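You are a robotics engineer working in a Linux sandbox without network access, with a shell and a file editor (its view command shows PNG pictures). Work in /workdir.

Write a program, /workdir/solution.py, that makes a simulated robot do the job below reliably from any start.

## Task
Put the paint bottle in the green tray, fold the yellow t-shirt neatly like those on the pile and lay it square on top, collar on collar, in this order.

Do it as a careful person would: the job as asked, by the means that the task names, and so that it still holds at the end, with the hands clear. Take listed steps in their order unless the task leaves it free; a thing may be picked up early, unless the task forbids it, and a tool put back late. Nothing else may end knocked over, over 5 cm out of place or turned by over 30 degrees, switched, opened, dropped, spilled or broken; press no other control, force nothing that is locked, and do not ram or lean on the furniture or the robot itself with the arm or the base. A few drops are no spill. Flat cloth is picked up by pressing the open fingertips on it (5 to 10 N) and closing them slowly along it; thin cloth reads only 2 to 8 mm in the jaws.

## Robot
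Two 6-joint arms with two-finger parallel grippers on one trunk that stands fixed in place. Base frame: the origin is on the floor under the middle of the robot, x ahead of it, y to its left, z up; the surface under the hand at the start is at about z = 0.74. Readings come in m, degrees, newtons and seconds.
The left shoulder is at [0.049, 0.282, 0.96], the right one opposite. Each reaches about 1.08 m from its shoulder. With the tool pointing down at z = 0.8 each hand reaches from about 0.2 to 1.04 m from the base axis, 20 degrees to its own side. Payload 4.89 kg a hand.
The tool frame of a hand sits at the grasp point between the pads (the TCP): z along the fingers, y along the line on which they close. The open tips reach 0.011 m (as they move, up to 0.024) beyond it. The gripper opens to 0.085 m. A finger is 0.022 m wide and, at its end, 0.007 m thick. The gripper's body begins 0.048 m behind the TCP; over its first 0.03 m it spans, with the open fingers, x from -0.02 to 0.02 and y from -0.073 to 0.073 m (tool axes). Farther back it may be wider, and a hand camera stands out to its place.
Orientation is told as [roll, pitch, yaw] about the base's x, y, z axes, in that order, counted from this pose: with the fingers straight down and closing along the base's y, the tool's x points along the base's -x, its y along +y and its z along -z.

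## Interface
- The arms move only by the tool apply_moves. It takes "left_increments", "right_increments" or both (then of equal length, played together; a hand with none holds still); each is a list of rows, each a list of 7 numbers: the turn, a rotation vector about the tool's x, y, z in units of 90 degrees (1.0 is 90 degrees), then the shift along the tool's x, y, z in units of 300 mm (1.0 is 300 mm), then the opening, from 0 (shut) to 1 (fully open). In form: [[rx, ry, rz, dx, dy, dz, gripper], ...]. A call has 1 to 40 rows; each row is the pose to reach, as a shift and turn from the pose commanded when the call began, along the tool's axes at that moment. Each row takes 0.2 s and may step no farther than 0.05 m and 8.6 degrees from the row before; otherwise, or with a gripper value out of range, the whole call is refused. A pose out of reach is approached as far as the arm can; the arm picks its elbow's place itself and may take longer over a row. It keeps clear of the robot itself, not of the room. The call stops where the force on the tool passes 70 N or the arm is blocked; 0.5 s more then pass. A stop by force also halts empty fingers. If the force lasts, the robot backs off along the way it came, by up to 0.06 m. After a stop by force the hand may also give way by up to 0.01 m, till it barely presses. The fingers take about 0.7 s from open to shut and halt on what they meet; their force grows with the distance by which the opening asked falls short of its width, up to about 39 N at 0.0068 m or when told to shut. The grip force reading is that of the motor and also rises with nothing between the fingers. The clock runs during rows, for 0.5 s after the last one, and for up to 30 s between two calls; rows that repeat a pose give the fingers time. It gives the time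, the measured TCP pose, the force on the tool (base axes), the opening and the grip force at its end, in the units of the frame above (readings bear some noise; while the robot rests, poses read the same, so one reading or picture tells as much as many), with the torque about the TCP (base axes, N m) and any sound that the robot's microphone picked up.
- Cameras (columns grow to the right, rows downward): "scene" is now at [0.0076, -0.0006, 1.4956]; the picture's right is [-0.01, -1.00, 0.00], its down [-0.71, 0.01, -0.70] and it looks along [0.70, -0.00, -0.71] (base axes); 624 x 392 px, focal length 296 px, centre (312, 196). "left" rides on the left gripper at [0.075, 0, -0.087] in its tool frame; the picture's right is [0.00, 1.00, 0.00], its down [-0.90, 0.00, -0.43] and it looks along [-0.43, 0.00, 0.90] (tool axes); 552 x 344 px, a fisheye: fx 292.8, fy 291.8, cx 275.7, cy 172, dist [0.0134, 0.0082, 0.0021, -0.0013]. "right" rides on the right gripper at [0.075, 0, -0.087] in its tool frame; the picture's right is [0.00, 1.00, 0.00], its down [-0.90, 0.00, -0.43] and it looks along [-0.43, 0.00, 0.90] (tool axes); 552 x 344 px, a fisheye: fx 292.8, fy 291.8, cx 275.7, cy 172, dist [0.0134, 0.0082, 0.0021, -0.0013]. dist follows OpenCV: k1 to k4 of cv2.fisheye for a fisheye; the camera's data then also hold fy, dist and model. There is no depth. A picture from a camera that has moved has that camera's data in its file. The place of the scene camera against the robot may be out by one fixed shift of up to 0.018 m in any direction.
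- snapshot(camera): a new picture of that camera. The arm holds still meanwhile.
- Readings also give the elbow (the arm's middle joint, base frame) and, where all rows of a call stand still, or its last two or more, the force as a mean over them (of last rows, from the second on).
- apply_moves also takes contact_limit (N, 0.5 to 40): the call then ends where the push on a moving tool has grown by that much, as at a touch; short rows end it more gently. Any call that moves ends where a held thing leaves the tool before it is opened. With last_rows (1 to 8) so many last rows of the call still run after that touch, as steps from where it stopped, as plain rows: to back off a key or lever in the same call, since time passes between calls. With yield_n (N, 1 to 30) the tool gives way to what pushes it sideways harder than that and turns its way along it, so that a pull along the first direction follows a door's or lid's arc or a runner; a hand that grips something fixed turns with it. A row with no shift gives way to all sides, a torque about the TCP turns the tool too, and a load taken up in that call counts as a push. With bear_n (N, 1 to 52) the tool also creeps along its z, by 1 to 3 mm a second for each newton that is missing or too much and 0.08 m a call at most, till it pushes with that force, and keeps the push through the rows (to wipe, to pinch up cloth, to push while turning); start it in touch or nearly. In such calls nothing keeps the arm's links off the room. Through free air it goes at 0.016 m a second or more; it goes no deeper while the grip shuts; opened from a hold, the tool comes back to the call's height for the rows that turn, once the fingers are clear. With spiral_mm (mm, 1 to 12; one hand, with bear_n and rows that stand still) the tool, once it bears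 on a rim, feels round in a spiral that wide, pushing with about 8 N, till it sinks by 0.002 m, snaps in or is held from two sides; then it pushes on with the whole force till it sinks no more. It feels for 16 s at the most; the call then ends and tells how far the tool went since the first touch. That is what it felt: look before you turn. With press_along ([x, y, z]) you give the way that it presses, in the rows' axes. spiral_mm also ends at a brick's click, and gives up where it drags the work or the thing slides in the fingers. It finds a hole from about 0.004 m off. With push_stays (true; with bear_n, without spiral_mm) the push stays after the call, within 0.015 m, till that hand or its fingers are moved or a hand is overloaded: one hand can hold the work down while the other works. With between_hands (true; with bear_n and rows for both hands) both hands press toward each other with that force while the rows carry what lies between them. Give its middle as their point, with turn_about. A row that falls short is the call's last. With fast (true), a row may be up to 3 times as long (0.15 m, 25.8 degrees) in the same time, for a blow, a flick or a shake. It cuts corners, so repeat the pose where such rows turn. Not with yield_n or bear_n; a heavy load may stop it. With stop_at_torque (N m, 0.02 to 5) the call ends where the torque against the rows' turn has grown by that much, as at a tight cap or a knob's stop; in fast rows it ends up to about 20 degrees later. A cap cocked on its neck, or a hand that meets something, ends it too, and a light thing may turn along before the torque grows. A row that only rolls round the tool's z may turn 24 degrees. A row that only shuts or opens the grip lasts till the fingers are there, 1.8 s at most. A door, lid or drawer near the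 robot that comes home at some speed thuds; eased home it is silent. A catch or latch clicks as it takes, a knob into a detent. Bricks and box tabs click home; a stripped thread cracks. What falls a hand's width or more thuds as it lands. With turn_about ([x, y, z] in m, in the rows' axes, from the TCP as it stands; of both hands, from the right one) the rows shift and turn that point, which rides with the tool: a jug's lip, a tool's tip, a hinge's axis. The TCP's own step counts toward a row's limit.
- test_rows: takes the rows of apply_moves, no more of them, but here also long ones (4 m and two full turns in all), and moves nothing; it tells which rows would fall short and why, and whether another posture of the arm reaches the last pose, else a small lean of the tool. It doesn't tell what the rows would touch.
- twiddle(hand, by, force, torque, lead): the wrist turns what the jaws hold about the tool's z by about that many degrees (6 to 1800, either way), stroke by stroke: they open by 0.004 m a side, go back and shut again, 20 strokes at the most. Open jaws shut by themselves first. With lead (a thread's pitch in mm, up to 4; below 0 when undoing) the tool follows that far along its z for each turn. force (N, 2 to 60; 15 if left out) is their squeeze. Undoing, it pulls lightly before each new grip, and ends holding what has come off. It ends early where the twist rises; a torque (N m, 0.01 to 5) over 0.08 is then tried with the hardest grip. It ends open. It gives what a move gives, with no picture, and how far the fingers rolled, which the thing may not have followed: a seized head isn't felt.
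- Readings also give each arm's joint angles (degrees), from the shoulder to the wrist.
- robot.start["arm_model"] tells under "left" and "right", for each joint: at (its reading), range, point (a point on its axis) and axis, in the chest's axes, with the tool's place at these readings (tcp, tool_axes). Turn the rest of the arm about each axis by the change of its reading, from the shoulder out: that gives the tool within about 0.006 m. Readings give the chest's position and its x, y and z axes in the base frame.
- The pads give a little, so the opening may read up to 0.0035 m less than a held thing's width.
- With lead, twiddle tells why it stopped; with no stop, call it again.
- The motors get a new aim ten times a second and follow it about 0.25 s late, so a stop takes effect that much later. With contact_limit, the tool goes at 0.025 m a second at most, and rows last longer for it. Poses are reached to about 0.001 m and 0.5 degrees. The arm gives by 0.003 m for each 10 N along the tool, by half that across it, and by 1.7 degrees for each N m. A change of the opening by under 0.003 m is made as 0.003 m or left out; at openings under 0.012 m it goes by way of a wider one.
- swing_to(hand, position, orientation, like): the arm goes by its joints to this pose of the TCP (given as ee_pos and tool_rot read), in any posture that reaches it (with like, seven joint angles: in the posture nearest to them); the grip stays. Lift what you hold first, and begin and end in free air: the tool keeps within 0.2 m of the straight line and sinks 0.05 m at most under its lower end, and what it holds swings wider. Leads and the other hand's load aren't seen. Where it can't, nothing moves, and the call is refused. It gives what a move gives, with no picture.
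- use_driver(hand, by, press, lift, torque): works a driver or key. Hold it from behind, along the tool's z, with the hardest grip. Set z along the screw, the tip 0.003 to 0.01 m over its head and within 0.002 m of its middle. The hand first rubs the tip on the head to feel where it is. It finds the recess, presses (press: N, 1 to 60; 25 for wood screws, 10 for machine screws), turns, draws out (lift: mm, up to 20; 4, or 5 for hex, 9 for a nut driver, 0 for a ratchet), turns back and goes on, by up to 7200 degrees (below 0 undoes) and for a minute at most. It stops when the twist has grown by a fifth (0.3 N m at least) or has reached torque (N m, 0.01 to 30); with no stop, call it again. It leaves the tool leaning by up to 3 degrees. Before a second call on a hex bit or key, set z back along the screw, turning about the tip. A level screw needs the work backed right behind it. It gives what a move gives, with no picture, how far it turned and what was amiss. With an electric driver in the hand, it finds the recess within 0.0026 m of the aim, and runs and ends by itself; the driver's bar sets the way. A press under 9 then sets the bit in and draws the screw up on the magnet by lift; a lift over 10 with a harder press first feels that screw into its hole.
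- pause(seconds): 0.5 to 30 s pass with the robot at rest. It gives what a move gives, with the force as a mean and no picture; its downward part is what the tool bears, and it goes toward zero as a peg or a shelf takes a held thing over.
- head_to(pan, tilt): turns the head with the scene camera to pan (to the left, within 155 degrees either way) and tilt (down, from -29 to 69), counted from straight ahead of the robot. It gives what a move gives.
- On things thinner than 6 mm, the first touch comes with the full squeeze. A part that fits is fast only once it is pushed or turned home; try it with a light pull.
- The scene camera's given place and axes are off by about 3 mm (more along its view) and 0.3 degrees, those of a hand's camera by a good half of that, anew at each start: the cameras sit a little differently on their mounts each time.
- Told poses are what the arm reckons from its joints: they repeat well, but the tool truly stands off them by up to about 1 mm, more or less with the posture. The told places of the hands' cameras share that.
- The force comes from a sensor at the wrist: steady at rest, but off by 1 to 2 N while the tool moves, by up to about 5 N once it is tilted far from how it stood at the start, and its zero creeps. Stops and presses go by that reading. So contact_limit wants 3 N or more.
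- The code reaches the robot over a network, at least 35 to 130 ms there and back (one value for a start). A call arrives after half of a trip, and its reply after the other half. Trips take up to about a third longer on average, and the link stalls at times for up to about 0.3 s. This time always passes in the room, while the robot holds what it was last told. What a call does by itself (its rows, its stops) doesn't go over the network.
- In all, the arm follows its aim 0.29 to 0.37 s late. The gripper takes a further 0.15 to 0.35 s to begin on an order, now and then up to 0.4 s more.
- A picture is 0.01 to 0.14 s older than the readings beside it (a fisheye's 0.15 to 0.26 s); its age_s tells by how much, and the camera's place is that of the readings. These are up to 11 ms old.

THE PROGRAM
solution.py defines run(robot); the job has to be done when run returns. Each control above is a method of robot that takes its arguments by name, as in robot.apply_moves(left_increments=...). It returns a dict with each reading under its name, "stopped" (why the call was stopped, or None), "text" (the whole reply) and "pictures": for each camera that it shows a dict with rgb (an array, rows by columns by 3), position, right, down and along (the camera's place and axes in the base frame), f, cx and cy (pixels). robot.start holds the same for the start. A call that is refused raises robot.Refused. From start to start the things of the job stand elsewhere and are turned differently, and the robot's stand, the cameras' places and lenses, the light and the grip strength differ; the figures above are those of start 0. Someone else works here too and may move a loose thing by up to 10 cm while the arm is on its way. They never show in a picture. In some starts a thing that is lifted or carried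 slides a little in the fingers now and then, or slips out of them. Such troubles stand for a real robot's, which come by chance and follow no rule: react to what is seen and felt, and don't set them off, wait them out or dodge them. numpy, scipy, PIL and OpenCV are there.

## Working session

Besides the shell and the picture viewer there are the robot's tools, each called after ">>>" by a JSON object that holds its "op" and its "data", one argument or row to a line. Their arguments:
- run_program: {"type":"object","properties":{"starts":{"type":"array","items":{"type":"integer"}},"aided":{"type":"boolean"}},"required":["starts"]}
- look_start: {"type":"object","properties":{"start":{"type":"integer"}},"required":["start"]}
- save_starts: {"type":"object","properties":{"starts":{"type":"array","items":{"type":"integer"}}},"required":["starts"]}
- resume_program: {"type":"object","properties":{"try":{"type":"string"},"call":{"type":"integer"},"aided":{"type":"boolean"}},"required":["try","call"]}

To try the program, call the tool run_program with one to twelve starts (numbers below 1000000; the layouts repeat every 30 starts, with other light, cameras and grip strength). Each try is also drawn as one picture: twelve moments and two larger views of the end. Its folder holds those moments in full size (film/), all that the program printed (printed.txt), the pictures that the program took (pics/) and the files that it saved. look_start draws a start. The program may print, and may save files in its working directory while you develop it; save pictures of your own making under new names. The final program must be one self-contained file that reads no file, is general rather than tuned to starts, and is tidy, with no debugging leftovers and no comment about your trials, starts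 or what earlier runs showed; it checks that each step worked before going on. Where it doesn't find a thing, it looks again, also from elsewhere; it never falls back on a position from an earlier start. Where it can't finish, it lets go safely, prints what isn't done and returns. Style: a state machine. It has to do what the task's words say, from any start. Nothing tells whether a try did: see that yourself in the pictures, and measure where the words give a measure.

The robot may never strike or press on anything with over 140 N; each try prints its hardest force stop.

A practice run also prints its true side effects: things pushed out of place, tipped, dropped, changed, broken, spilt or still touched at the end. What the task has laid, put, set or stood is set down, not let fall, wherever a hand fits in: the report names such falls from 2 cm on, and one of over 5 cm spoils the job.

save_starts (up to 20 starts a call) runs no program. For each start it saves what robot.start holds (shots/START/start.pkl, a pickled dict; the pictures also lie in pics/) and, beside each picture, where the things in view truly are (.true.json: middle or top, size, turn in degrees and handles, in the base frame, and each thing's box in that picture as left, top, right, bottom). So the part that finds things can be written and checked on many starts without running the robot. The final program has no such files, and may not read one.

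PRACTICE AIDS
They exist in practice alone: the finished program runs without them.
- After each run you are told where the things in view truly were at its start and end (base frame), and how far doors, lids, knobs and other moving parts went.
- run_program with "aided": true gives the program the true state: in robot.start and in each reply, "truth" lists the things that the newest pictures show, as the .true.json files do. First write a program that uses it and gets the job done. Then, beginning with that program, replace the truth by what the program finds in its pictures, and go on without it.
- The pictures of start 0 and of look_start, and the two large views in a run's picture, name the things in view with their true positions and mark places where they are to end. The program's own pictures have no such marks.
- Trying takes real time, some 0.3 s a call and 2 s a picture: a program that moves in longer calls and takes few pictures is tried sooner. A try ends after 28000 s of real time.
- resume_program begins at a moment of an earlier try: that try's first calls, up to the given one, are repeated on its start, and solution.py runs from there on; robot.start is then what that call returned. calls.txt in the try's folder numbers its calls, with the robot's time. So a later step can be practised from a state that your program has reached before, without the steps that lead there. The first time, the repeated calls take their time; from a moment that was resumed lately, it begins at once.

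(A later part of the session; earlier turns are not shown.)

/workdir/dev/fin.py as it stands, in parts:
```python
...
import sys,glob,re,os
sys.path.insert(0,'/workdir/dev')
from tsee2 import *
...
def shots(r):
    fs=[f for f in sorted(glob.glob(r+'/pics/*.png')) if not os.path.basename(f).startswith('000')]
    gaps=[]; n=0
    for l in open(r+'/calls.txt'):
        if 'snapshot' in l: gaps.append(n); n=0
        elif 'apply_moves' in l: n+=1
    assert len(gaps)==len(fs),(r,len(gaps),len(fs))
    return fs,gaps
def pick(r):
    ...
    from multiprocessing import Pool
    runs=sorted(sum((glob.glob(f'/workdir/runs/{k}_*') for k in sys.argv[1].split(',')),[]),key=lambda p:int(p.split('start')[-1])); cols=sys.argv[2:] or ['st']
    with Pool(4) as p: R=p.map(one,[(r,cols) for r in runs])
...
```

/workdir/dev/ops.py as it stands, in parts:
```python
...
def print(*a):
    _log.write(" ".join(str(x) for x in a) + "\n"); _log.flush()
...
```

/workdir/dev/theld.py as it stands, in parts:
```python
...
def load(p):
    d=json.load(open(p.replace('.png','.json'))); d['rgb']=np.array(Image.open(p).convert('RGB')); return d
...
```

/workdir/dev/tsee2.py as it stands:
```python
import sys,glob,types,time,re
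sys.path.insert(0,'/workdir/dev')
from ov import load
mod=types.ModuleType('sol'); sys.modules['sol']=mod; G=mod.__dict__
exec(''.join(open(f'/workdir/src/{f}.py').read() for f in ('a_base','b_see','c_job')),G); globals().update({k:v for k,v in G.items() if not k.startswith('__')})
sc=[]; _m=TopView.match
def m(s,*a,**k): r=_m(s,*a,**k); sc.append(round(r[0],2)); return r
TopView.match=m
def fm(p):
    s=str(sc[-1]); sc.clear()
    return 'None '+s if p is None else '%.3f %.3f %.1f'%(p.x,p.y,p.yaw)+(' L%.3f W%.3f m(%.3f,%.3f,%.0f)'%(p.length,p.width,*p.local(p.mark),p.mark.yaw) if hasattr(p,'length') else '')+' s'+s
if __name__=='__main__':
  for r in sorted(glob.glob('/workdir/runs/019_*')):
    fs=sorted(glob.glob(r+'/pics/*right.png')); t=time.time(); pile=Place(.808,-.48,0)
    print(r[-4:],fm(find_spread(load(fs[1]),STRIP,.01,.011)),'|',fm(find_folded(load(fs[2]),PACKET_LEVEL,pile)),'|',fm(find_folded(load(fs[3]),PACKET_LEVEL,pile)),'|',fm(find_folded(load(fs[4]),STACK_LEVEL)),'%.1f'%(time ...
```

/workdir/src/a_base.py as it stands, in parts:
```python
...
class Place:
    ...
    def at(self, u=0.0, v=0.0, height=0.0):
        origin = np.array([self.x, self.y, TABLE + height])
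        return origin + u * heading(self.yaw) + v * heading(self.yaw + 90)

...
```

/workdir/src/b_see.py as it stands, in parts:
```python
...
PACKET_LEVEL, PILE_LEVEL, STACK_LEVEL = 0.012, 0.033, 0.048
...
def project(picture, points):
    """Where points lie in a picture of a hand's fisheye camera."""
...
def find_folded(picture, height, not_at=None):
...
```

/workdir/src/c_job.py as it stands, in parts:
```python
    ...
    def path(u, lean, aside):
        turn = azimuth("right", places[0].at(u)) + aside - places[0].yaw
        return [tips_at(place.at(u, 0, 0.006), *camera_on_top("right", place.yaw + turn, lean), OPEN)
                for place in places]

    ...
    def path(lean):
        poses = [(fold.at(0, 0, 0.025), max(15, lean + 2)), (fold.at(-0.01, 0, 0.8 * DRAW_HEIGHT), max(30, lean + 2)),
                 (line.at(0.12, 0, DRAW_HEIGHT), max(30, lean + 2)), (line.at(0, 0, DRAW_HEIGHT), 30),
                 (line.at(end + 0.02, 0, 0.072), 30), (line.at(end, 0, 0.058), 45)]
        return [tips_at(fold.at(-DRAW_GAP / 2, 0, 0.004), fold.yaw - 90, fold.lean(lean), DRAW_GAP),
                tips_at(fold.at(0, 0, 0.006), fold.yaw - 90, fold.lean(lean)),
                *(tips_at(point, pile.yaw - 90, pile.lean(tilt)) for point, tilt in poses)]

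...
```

```bash
cd /workdir && cat > /tmp/p3404.py <<'E'
import sys; sys.path.insert(0,'/workdir/dev')
from fin import *
r='/workdir/runs/'+sys.argv[1]
fs,gaps=shots(r); P=pick(r)
print([(os.path.basename(f),g) for f,g in zip(fs,gaps)]); print({k:(os.path.basename(v) if k!='n' else v) for k,v in P.items()})
pk=find_folded(load(P['pk']),PACKET_LEVEL); pile=find_folded(load(P['pile']),PILE_LEVEL)
print(pile,pk)
i=fs.index(P['pile']); T=[]
def big(pic,p,lev,label,half=.16,n=500):
    px=2*half/n; t=half-np.arange(n)*px; U,V=np.meshgrid(t,t,indexing='ij')
    im=cv2.remap(np.ascontiguousarray(pic['rgb']),*project(pic,p.at(U[...,None],V[...,None],lev)),cv2.INTER_CUBIC)
    im=(255*(im/255.)**2.2).astype(np.uint8)
    a,b=.089,.0815; cv2.rectangle(im,(int((half-b)/px),int((half-a)/px)),(int((half+b)/px),int((half+a)/px)),(255,0,255),1)
    cv2.putText(im,label,(3,n-4),0,.6,(255,255,255),1); return im
for f_ in fs[i:i+6]:
    T.append(big(load(f_),pile,.033,os.path.basename(f_)))
while len(T)<6: T.append(T[0]*0)
Image.fromarray(np.vstack([np.hstack(T[:3]),np.hstack(T[3:])])).save('/workdir/pics/o2.png')
E
python3 /tmp/p3404.py 048_start3404
```

```text
[('004_right.png', 1), ('008_left.png', 1), ('012_right.png', 1), ('015_right.png', 1), ('027_right.png', 7), ('036_left.png', 4), ('039_left.png', 1), ('043_right.png', 1), ('059_right.png', 9), ('074_right.png', 9), ('078_right.png', 1), ('081_right.png', 1), ('090_right.png', 6), ('100_right.png', 6), ('103_right.png', 1), ('106_right.png', 1), ('117_right.png', 7), ('126_right.png', 6), ('136_right.png', 6), ('139_left.png', 1), ('142_left.png', 1)]
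{'st0': '117_right.png', 'pk': '106_right.png', 'pile': '103_right.png', 'st': '136_right.png', 'st1': '126_right.png', 'n': 2, 'pk0': '074_right.png', 'strip': '059_right.png'}
Folded(x=np.float64(0.8498002622889956), y=np.float64(-0.4743965477233469), yaw=np.float64(20.560974341354694), length=np.float64(0.169), width=np.float64(0.155), mark=Place(x=np.float64(0.8219861117681513), y=np.float64(-0.4792571900502588), yaw=np.float64(23.0)), border=[Place(x=np.float64(0.778409487390526), y=np.float64(-0.5246718623359482), yaw=np.float64(20.560974341354694)), Place(x=np.float64(0.7796969903498199), y=np.float64(-0.5252569573109818), yaw=np.float64(20.560974341354694)), Place(x=np.float64(0.78004819434195), y=np.float64(-0.5261932562781454), yaw=np.float64(20.560974341354694)), Place(x=np.float64(0.7803993983340802), y=np.float64(-0.5271295552453091), yaw=np.float64(20.560974341354694)), Place(x=np.float64(0.7807506023262104), y=np.float64(-0.5280658542124729), yaw=np.float64(20.560974341354694)), Place(x=np.float64(0.7811018063183406), y=np.float64(-0.5290021531796365), yaw=np.float64(20.560974341354694)), Place(x=np.float64(0.7814530103104708), y=np.float64(-0.5299384521468002), yaw=np.float64(20.560974341354694)), Place(x=np.float64(0.7818042143026009), y=np.float64(-0.530874751113964), yaw=np.float64(20.560974341354694)), Place(x=np.float64(0.7821554182947311), y=np.float64(-0.5318110500811277), yaw=np.float64(20.560974341354694)), Place(x=np.float64(0.7825066222868613), y=np.float64(-0.5327473490482914), yaw=np.float64(20.560974341354694)), Place(x=np.float64(0.7828578262789915), y=np.float64(-0.5336836480154551), yaw=np.float64(20.560974341354694)), Place(x=np.float64(0.7832090302711217), y=np.float64(-0.5346199469826188), yaw=np.float64(20.560974341354694)), Place(x=np.float64(0.7835602342632518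), y=np.float64(-0.5355562459497825), yaw=np.float64(20.560974341354694)), Place(x=np.float64(0.783911438255382), y=np.float64(-0.5364925449169462), yaw=np.float64(20.560974341354694)), Place(x=np.float64(0.7851989412146759), y=np.float64(-0.5370776398919799), yaw=np.float64(20.560974341354694)), Place(x=np.float64(0.7855501452068061), y=np.float64(-0.5380139388591436), yaw=np.float64(20.560974341354694)), Place(x=np.float64(0.7859013491989363), y=np.float64(-0.5389502378263072), yaw=np.float64(20.560974341354694)), Place(x=np.float64(0.7862525531910665), y=np.float64(-0.539886536793471), yaw=np.float64(20.560974341354694)), Place(x=np.float64(0.7866037571831966), y=np.float64(-0.5408228357606347), yaw=np.float64(20.560974341354694)), Place(x=np.float64(0.7869549611753268), y=np.float64(-0.5417591347277985), yaw=np.float64(20.560974341354694)), Place(x=np.float64(0.787306165167457), y=np.float64(-0.5426954336949621), yaw=np.float64(20.560974341354694)), Place(x=np.float64(0.7876573691595872), y=np.float64(-0.5436317326621258), yaw=np.float64(20.560974341354694)), Place(x=np.float64(0.7880085731517174), y=np.float64(-0.5445680316292896), yaw=np.float64(20.560974341354694)), Place(x=np.float64(0.7892960761110113), y=np.float64(-0.545153126604323), yaw=np.float64(20.560974341354694)), Place(x=np.float64(0.7896472801031414), y=np.float64(-0.5460894255714868), yaw=np.float64(20.560974341354694)), Place(x=np.float64(0.7899984840952716), y=np.float64(-0.5470257245386505), yaw=np.float64(20.560974341354694)), Place(x=np.float64(0.7903496880874018), y=np.float64(-0.5479620235058142), yaw=np.float64(20.560974341354694)), Place(x=np.float64(0.790700892079532), y=np.float64(-0.5488983224729779), yaw=np.float64(20.560974341354694)), Place(x=np.float64(0.7919883950388258), y=np.float64(-0.5494834174480114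), yaw=np.float64(20.560974341354694)), Place(x=np.float64(0.7923395990309559), y=np.float64(-0.5504197164151752), yaw=np.float64(20.560974341354694)), Place(x=np.float64(0.792690803023086), y=np.float64(-0.5513560153823389), yaw=np.float64(20.560974341354694)), Place(x=np.float64(0.79397830598238), y=np.float64(-0.5519411103573724), yaw=np.float64(20.560974341354694)), Place(x=np.float64(0.7943295099745101), y=np.float64(-0.5528774093245361), yaw=np.float64(20.560974341354694)), Place(x=np.float64(0.795617012933804), y=np.float64(-0.5534625042995697), yaw=np.float64(20.560974341354694)), Place(x=np.float64(0.7959682169259342), y=np.float64(-0.5543988032667333), yaw=np.float64(20.560974341354694)), Place(x=np.float64(0.7963194209180644), y=np.float64(-0.555335102233897), yaw=np.float64(20.560974341354694)), Place(x=np.float64(0.7966706249101946), y=np.float64(-0.5562714012010608), yaw=np.float64(20.560974341354694)), Place(x=np.float64(0.7979581278694884), y=np.float64(-0.5568564961760942), yaw=np.float64(20.560974341354694)), Place(x=np.float64(0.7983093318616186), y=np.float64(-0.557792795143258), yaw=np.float64(20.560974341354694)), Place(x=np.float64(0.7986605358537487), y=np.float64(-0.5587290941104217), yaw=np.float64(20.560974341354694)), Place(x=np.float64(0.7999480388130427), y=np.float64(-0.5593141890854553), yaw=np.float64(20.560974341354694)), Place(x=np.float64(0.8002992428051728), y=np.float64(-0.5602504880526189), yaw=np.float64(20.560974341354694)), Place(x=np.float64(0.8015867457644668), y=np.float64(-0.5608355830276525), yaw=np.float64(20.560974341354694)), Place(x=np.float64(0.8028742487237607), y=np.float64(-0.561420678002686), yaw=np.float64(20.560974341354694)), Place(x=np.float64(0.8032254527158909), y=np.float64(-0.5623569769698498), yaw=np.float64(20.560974341354694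)), Place(x=np.float64(0.8045129556751847), y=np.float64(-0.5629420719448832), yaw=np.float64(20.560974341354694)), Place(x=np.float64(0.8048641596673148), y=np.float64(-0.563878370912047), yaw=np.float64(20.560974341354694)), Place(x=np.float64(0.8061516626266088), y=np.float64(-0.5644634658870805), yaw=np.float64(20.560974341354694)), Place(x=np.float64(0.8070879615937725), y=np.float64(-0.5641122618949503), yaw=np.float64(20.560974341354694)), Place(x=np.float64(0.8083754645530663), y=np.float64(-0.5646973568699838), yaw=np.float64(20.560974341354694)), Place(x=np.float64(0.80931176352023), y=np.float64(-0.5643461528778537), yaw=np.float64(20.560974341354694)), Place(x=np.float64(0.810599266479524), y=np.float64(-0.5649312478528872), yaw=np.float64(20.560974341354694)), Place(x=np.float64(0.8115355654466877), y=np.float64(-0.564580043860757), yaw=np.float64(20.560974341354694)), Place(x=np.float64(0.8124718644138513), y=np.float64(-0.5642288398686268), yaw=np.float64(20.560974341354694)), Place(x=np.float64(0.8137593673731452), y=np.float64(-0.5648139348436604), yaw=np.float64(20.560974341354694)), Place(x=np.float64(0.814695666340309), y=np.float64(-0.5644627308515302), yaw=np.float64(20.560974341354694)), Place(x=np.float64(0.8159831692996028), y=np.float64(-0.5650478258265637), yaw=np.float64(20.560974341354694)), Place(x=np.float64(0.8169194682667665), y=np.float64(-0.5646966218344336), yaw=np.float64(20.560974341354694)), Place(x=np.float64(0.8178557672339303), y=np.float64(-0.5643454178423033), yaw=np.float64(20.560974341354694)), Place(x=np.float64(0.818792066201094), y=np.float64(-0.5639942138501732), yaw=np.float64(20.560974341354694)), Place(x=np.float64(0.8197283651682576), y=np.float64(-0.5636430098580429), yaw=np.float64(20.560974341354694)), Place(x=np.float64(0.8206646641354214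), y=np.float64(-0.5632918058659129), yaw=np.float64(20.560974341354694)), Place(x=np.float64(0.8216009631025851), y=np.float64(-0.5629406018737826), yaw=np.float64(20.560974341354694)), Place(x=np.float64(0.8225372620697488), y=np.float64(-0.5625893978816525), yaw=np.float64(20.560974341354694)), Place(x=np.float64(0.8234735610369125), y=np.float64(-0.5622381938895223), yaw=np.float64(20.560974341354694)), Place(x=np.float64(0.8244098600040762), y=np.float64(-0.5618869898973922), yaw=np.float64(20.560974341354694)), Place(x=np.float64(0.82534615897124), y=np.float64(-0.561535785905262), yaw=np.float64(20.560974341354694)), Place(x=np.float64(0.8262824579384036), y=np.float64(-0.5611845819131318), yaw=np.float64(20.560974341354694)), Place(x=np.float64(0.8272187569055673), y=np.float64(-0.5608333779210016), yaw=np.float64(20.560974341354694)), Place(x=np.float64(0.8281550558727311), y=np.float64(-0.5604821739288715), yaw=np.float64(20.560974341354694)), Place(x=np.float64(0.8290913548398947), y=np.float64(-0.5601309699367413), yaw=np.float64(20.560974341354694)), Place(x=np.float64(0.8300276538070585), y=np.float64(-0.5597797659446111), yaw=np.float64(20.560974341354694)), Place(x=np.float64(0.8309639527742222), y=np.float64(-0.5594285619524809), yaw=np.float64(20.560974341354694)), Place(x=np.float64(0.8319002517413859), y=np.float64(-0.5590773579603507), yaw=np.float64(20.560974341354694)), Place(x=np.float64(0.8328365507085496), y=np.float64(-0.5587261539682206), yaw=np.float64(20.560974341354694)), Place(x=np.float64(0.8337728496757133), y=np.float64(-0.5583749499760904), yaw=np.float64(20.560974341354694)), Place(x=np.float64(0.8350603526350072), y=np.float64(-0.558960044951124), yaw=np.float64(20.560974341354694)), Place(x=np.float64(0.835996651602171), y=np.float64(-0.5586088409589938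), yaw=np.float64(20.560974341354694)), Place(x=np.float64(0.8369329505693346), y=np.float64(-0.5582576369668636), yaw=np.float64(20.560974341354694)), Place(x=np.float64(0.8378692495364983), y=np.float64(-0.5579064329747334), yaw=np.float64(20.560974341354694)), Place(x=np.float64(0.8391567524957922), y=np.float64(-0.558491527949767), yaw=np.float64(20.560974341354694)), Place(x=np.float64(0.8400930514629559), y=np.float64(-0.5581403239576368), yaw=np.float64(20.560974341354694)), Place(x=np.float64(0.8410293504301196), y=np.float64(-0.5577891199655066), yaw=np.float64(20.560974341354694)), Place(x=np.float64(0.8419656493972834), y=np.float64(-0.5574379159733764), yaw=np.float64(20.560974341354694)), Place(x=np.float64(0.8429019483644471), y=np.float64(-0.5570867119812463), yaw=np.float64(20.560974341354694)), Place(x=np.float64(0.8438382473316107), y=np.float64(-0.5567355079891161), yaw=np.float64(20.560974341354694)), Place(x=np.float64(0.8447745462987745), y=np.float64(-0.5563843039969859), yaw=np.float64(20.560974341354694)), Place(x=np.float64(0.8457108452659382), y=np.float64(-0.5560331000048557), yaw=np.float64(20.560974341354694)), Place(x=np.float64(0.846647144233102), y=np.float64(-0.5556818960127256), yaw=np.float64(20.560974341354694)), Place(x=np.float64(0.8475834432002656), y=np.float64(-0.5553306920205954), yaw=np.float64(20.560974341354694)), Place(x=np.float64(0.8485197421674293), y=np.float64(-0.5549794880284652), yaw=np.float64(20.560974341354694)), Place(x=np.float64(0.849456041134593), y=np.float64(-0.554628284036335), yaw=np.float64(20.560974341354694)), Place(x=np.float64(0.8503923401017567), y=np.float64(-0.5542770800442048), yaw=np.float64(20.560974341354694)), Place(x=np.float64(0.8513286390689204), y=np.float64(-0.5539258760520747), yaw=np.float64(20.560974341354694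)), Place(x=np.float64(0.8522649380360842), y=np.float64(-0.5535746720599445), yaw=np.float64(20.560974341354694)), Place(x=np.float64(0.8532012370032479), y=np.float64(-0.5532234680678143), yaw=np.float64(20.560974341354694)), Place(x=np.float64(0.8541375359704115), y=np.float64(-0.5528722640756841), yaw=np.float64(20.560974341354694)), Place(x=np.float64(0.8554250389297055), y=np.float64(-0.5534573590507177), yaw=np.float64(20.560974341354694)), Place(x=np.float64(0.8563613378968692), y=np.float64(-0.5531061550585875), yaw=np.float64(20.560974341354694)), Place(x=np.float64(0.8572976368640328), y=np.float64(-0.5527549510664573), yaw=np.float64(20.560974341354694)), Place(x=np.float64(0.8582339358311966), y=np.float64(-0.5524037470743272), yaw=np.float64(20.560974341354694)), Place(x=np.float64(0.8591702347983603), y=np.float64(-0.552052543082197), yaw=np.float64(20.560974341354694)), Place(x=np.float64(0.860106533765524), y=np.float64(-0.5517013390900668), yaw=np.float64(20.560974341354694)), Place(x=np.float64(0.8610428327326877), y=np.float64(-0.5513501350979366), yaw=np.float64(20.560974341354694)), Place(x=np.float64(0.8619791316998514), y=np.float64(-0.5509989311058064), yaw=np.float64(20.560974341354694)), Place(x=np.float64(0.8629154306670151), y=np.float64(-0.5506477271136763), yaw=np.float64(20.560974341354694)), Place(x=np.float64(0.864202933626309), y=np.float64(-0.5512328220887098), yaw=np.float64(20.560974341354694)), Place(x=np.float64(0.8651392325934727), y=np.float64(-0.5508816180965797), yaw=np.float64(20.560974341354694)), Place(x=np.float64(0.8660755315606364), y=np.float64(-0.5505304141044495), yaw=np.float64(20.560974341354694)), Place(x=np.float64(0.8670118305278002), y=np.float64(-0.5501792101123193), yaw=np.float64(20.560974341354694)), Place(x=np.float64(0.8679481294949638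), y=np.float64(-0.5498280061201891), yaw=np.float64(20.560974341354694)), Place(x=np.float64(0.8688844284621275), y=np.float64(-0.5494768021280589), yaw=np.float64(20.560974341354694)), Place(x=np.float64(0.8698207274292913), y=np.float64(-0.5491255981359288), yaw=np.float64(20.560974341354694)), Place(x=np.float64(0.870757026396455), y=np.float64(-0.5487743941437986), yaw=np.float64(20.560974341354694)), Place(x=np.float64(0.8716933253636187), y=np.float64(-0.5484231901516684), yaw=np.float64(20.560974341354694)), Place(x=np.float64(0.8726296243307824), y=np.float64(-0.5480719861595382), yaw=np.float64(20.560974341354694)), Place(x=np.float64(0.8735659232979461), y=np.float64(-0.547720782167408), yaw=np.float64(20.560974341354694)), Place(x=np.float64(0.8745022222651098), y=np.float64(-0.5473695781752779), yaw=np.float64(20.560974341354694)), Place(x=np.float64(0.8754385212322735), y=np.float64(-0.5470183741831477), yaw=np.float64(20.560974341354694)), Place(x=np.float64(0.8763748201994372), y=np.float64(-0.5466671701910175), yaw=np.float64(20.560974341354694)), Place(x=np.float64(0.877311119166601), y=np.float64(-0.5463159661988873), yaw=np.float64(20.560974341354694)), Place(x=np.float64(0.8782474181337646), y=np.float64(-0.5459647622067572), yaw=np.float64(20.560974341354694)), Place(x=np.float64(0.8791837171009284), y=np.float64(-0.545613558214627), yaw=np.float64(20.560974341354694)), Place(x=np.float64(0.8801200160680921), y=np.float64(-0.5452623542224968), yaw=np.float64(20.560974341354694)), Place(x=np.float64(0.8810563150352557), y=np.float64(-0.5449111502303666), yaw=np.float64(20.560974341354694)), Place(x=np.float64(0.8819926140024195), y=np.float64(-0.5445599462382364), yaw=np.float64(20.560974341354694)), Place(x=np.float6< truncated 110914 characters >oat64(-0.43636096051562234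), yaw=np.float64(21.09321434188331)), Place(x=np.float64(0.980828668069667), y=np.float64(-0.4372939566790742), yaw=np.float64(21.09321434188331)), Place(x=np.float64(0.9811885543836386), y=np.float64(-0.4382269528425261), yaw=np.float64(21.09321434188331)), Place(x=np.float64(0.9815484406976103), y=np.float64(-0.43915994900597793), yaw=np.float64(21.09321434188331)), Place(x=np.float64(0.9819083270115818), y=np.float64(-0.4400929451694298), yaw=np.float64(21.09321434188331)), Place(x=np.float64(0.9822682133255535), y=np.float64(-0.4410259413328817), yaw=np.float64(21.09321434188331)), Place(x=np.float64(0.9826280996395251), y=np.float64(-0.4419589374963336), yaw=np.float64(21.09321434188331)), Place(x=np.float64(0.9829879859534968), y=np.float64(-0.4428919336597854), yaw=np.float64(21.09321434188331)), Place(x=np.float64(0.9833478722674684), y=np.float64(-0.4438249298232373), yaw=np.float64(21.09321434188331)), Place(x=np.float64(0.98370775858144), y=np.float64(-0.4447579259866892), yaw=np.float64(21.09321434188331)), Place(x=np.float64(0.9840676448954117), y=np.float64(-0.44569092215014106), yaw=np.float64(21.09321434188331)), Place(x=np.float64(0.9844275312093833), y=np.float64(-0.44662391831359294), yaw=np.float64(21.09321434188331)), Place(x=np.float64(0.984787417523355), y=np.float64(-0.4475569144770448), yaw=np.float64(21.09321434188331)), Place(x=np.float64(0.9842143076738746), y=np.float64(-0.4488497969544683), yaw=np.float64(21.09321434188331)), Place(x=np.float64(0.9845741939878463), y=np.float64(-0.4497827931179202), yaw=np.float64(21.09321434188331)), Place(x=np.float64(0.984934080301818), y=np.float64(-0.45071578928137207), yaw=np.float64(21.09321434188331)), Place(x=np.float64(0.9852939666157896), y=np.float64(-0.45164878544482395), yaw=np.float64(21.09321434188331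)), Place(x=np.float64(0.9856538529297613), y=np.float64(-0.4525817816082758), yaw=np.float64(21.09321434188331)), Place(x=np.float64(0.9860137392437328), y=np.float64(-0.45351477777172766), yaw=np.float64(21.09321434188331)), Place(x=np.float64(0.9863736255577045), y=np.float64(-0.45444777393517954), yaw=np.float64(21.09321434188331)), Place(x=np.float64(0.9867335118716761), y=np.float64(-0.4553807700986314), yaw=np.float64(21.09321434188331)), Place(x=np.float64(0.9870933981856478), y=np.float64(-0.4563137662620833), yaw=np.float64(21.09321434188331)), Place(x=np.float64(0.9874532844996194), y=np.float64(-0.45724676242553514), yaw=np.float64(21.09321434188331)), Place(x=np.float64(0.9868801746501391), y=np.float64(-0.4585396449029586), yaw=np.float64(21.09321434188331)), Place(x=np.float64(0.9872400609641108), y=np.float64(-0.4594726410664105), yaw=np.float64(21.09321434188331)), Place(x=np.float64(0.9875999472780824), y=np.float64(-0.4604056372298624), yaw=np.float64(21.09321434188331)), Place(x=np.float64(0.9879598335920541), y=np.float64(-0.46133863339331427), yaw=np.float64(21.09321434188331)), Place(x=np.float64(0.9883197199060257), y=np.float64(-0.4622716295567661), yaw=np.float64(21.09321434188331)), Place(x=np.float64(0.9886796062199973), y=np.float64(-0.463204625720218), yaw=np.float64(21.09321434188331)), Place(x=np.float64(0.989039492533969), y=np.float64(-0.46413762188366986), yaw=np.float64(21.09321434188331))])
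```

View /workdir/pics/o2.png

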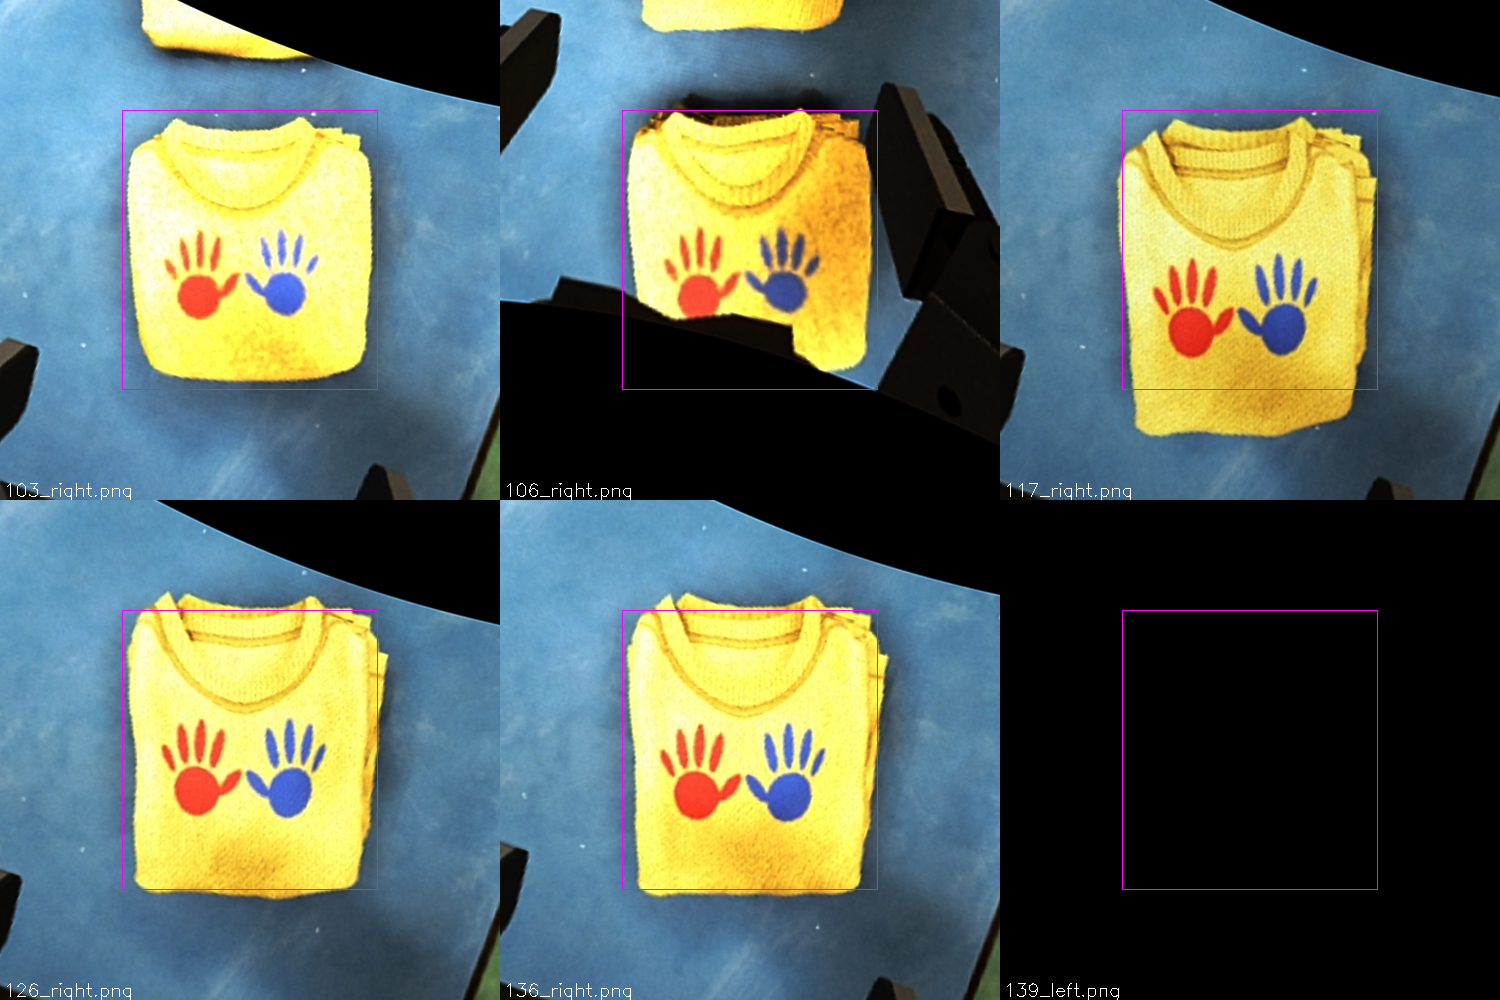

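```bash
cd /workdir && python3 dev/fin.py 046,047,048 st0 | sed 's/ | st (.*//' | sed 's/pk0([0-9,]*) //' | cut -c1-140
```

```text
3330 L0 berth(225,5,3)(176,155) strokes 2 | st0 (182,159) mk(-38,-1,5) over[fold,collar,R,L](11,-5,-6,2)
3331 L1 berth(223,4,1)(184,162) strokes 1 | st0 (188,172) mk(-32,2,-1) over[fold,collar,R,L](14,-2,8,2)
3332 L2 berth(243,2,0)(186,150) strokes 5 | st0 (189,170) mk(-26,-6,-7) over[fold,collar,R,L](7,10,16,-4)
3333 L3 berth(222,2,1)(182,153) strokes 1 | st0 (189,162) mk(-31,3,4) over[fold,collar,R,L](10,4,-6,6)
3335 L5 berth(223,6,1)(184,149) strokes 1 | st0 (191,162) mk(-27,1,0) over[fold,collar,R,L](9,4,0,0)
3336 L6 berth(223,5,2)(183,152) strokes 4 | st0 (192,168) mk(-31,-7,-6) over[fold,collar,R,L](19,-1,12,-6)
3346 L16 berth(209,3,0)(177,157) strokes 3 | st0 (186,164) mk(-28,6,6) over[fold,collar,R,L](12,4,-8,10)
3350 L20 berth(222,5,2)(182,153) strokes 1 | st0 (191,163) mk(-29,5,-3) over[fold,collar,R,L](10,3,-2,2)
3353 L23 berth(220,1,-1)(181,150) strokes 4 | st0 (190,159) mk(-26,5,11) over[fold,collar,R,L](4,11,-6,6)
3354 L24 berth(225,4,2)(181,156) strokes 6 | st0 (185,168) mk(-26,10,10) over[fold,collar,R,L](9,8,-6,12)
3357 L27 berth(206,3,-1)(178,155) strokes 2 | st0 (189,161) mk(-29,5,4) over[fold,collar,R,L](8,3,-6,4)
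3359 L29 berth(210,-4,3)(188,158) strokes 2 | st0 (192,171) mk(-19,-2,1) over[fold,collar,R,L](4,11,6,2)
3364 L4 berth(223,5,1)(182,153) strokes 1 | st0 (187,159) mk(-25,4,1) over[fold,collar,R,L](5,4,0,-4)
3367 L7 berth(225,3,2)(187,150) strokes 3 | st0 (192,166) mk(-23,-1,-4) over[fold,collar,R,L](6,14,12,-6)
3368 L8 berth(221,1,2)(183,155) strokes 2 | st0 (190,160) mk(-34,6,4) over[fold,collar,R,L](12,0,-4,0)
3369 L9 berth(223,1,1)(174,150) strokes 2 | st0 (187,162) mk(-34,6,9) over[fold,collar,R,L](14,2,-8,10)
3370 L10 berth(223,3,1)(183,161) strokes 4 | st0 (190,176) mk(-24,-1,-2) over[fold,collar,R,L](6,9,12,0)
3372 L12 berth(224,6,2)(186,154) strokes 3 | st0 (192,168) mk(-31,-5,-5) over[fold,collar,R,L](15,5,12,-6)
3373 L13 berth(206,3,0)(181,151) strokes 2 | st0 (190,158) mk(-29,4,8) over[fold,collar,R,L](7,7,-6,2)
3375 L15 berth(225,4,1)(183,157) strokes 1 | st0 (192,162) mk(-31,6,2) over[fold,collar,R,L](10,3,-2,0)
3378 L18 berth(224,3,2)(185,156) strokes 2 | st0 (192,161) mk(-20,10,2) over[fold,collar,R,L](6,7,-2,2)
3381 L21 berth(225,5,2)(181,149) strokes 1 | st0 (192,157) mk(-34,3,1) over[fold,collar,R,L](17,-4,-4,-2)
3385 L25 berth(225,5,0)(186,153) strokes 1 | st0 (192,160) mk(-23,3,2) over[fold,collar,R,L](9,6,-2,0)
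3389 L29 berth(225,2,0)(181,157) strokes 2 | st0 (190,162) mk(-34,5,4) over[fold,collar,R,L](10,3,-6,8)
3392 L2 berth(225,4,3)(177,162) strokes 2 | st0 (187,169) mk(-33,5,2) over[fold,collar,R,L](10,-1,0,6)
3395 L5 berth(223,3,1)(182,159) strokes 1 | st0 (187,166) mk(-30,4,2) over[fold,collar,R,L](9,0,0,4)
3401 L11 berth(225,1,3)(187,159) strokes 1 | st0 (191,170) mk(-19,3,-1) over[fold,collar,R,L](1,12,2,4)
3404 L14 berth(225,5,1)(179,150) strokes 2 | st0 (193,157) mk(-47,7,4) over[fold,collar,R,L](24,-9,-4,0)
3406 L16 berth(206,2,-1)(175,150) strokes 2 | st0 (184,163) mk(-29,0,-5) over[fold,collar,R,L](4,7,8,-6)
3407 L17 berth(224,0,2)(180,154) strokes 1 | st0 (188,162) mk(-27,0,1) over[fold,collar,R,L](3,6,2,-2)
3409 L19 berth(224,5,2)(182,159) strokes 2 | st0 (192,180) mk(-29,-9,-12) over[fold,collar,R,L](12,8,24,-6)
3412 L22 berth(224,2,3)(185,153) strokes 2 | st0 (190,160) mk(-21,0,-1) over[fold,collar,R,L](3,12,4,-6)
3414 L24 berth(224,7,4)(176,159) strokes 3 | st0 (185,172) mk(-32,1,6) over[fold,collar,R,L](7,2,-2,10)
3416 L26 berth(225,4,0)(179,155) strokes 1 | st0 (186,168) mk(-29,2,1) over[fold,collar,R,L](6,1,2,4)
3417 L27 berth(206,4,0)(186,155) strokes 1 | st0 (188,166) mk(-22,0,0) over[fold,collar,R,L](1,9,6,-2)
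3418 L28 berth(223,4,2)(185,158) strokes 3 | st0 (192,169) mk(-17,10,9) over[fold,collar,R,L](-1,17,-8,14)
```

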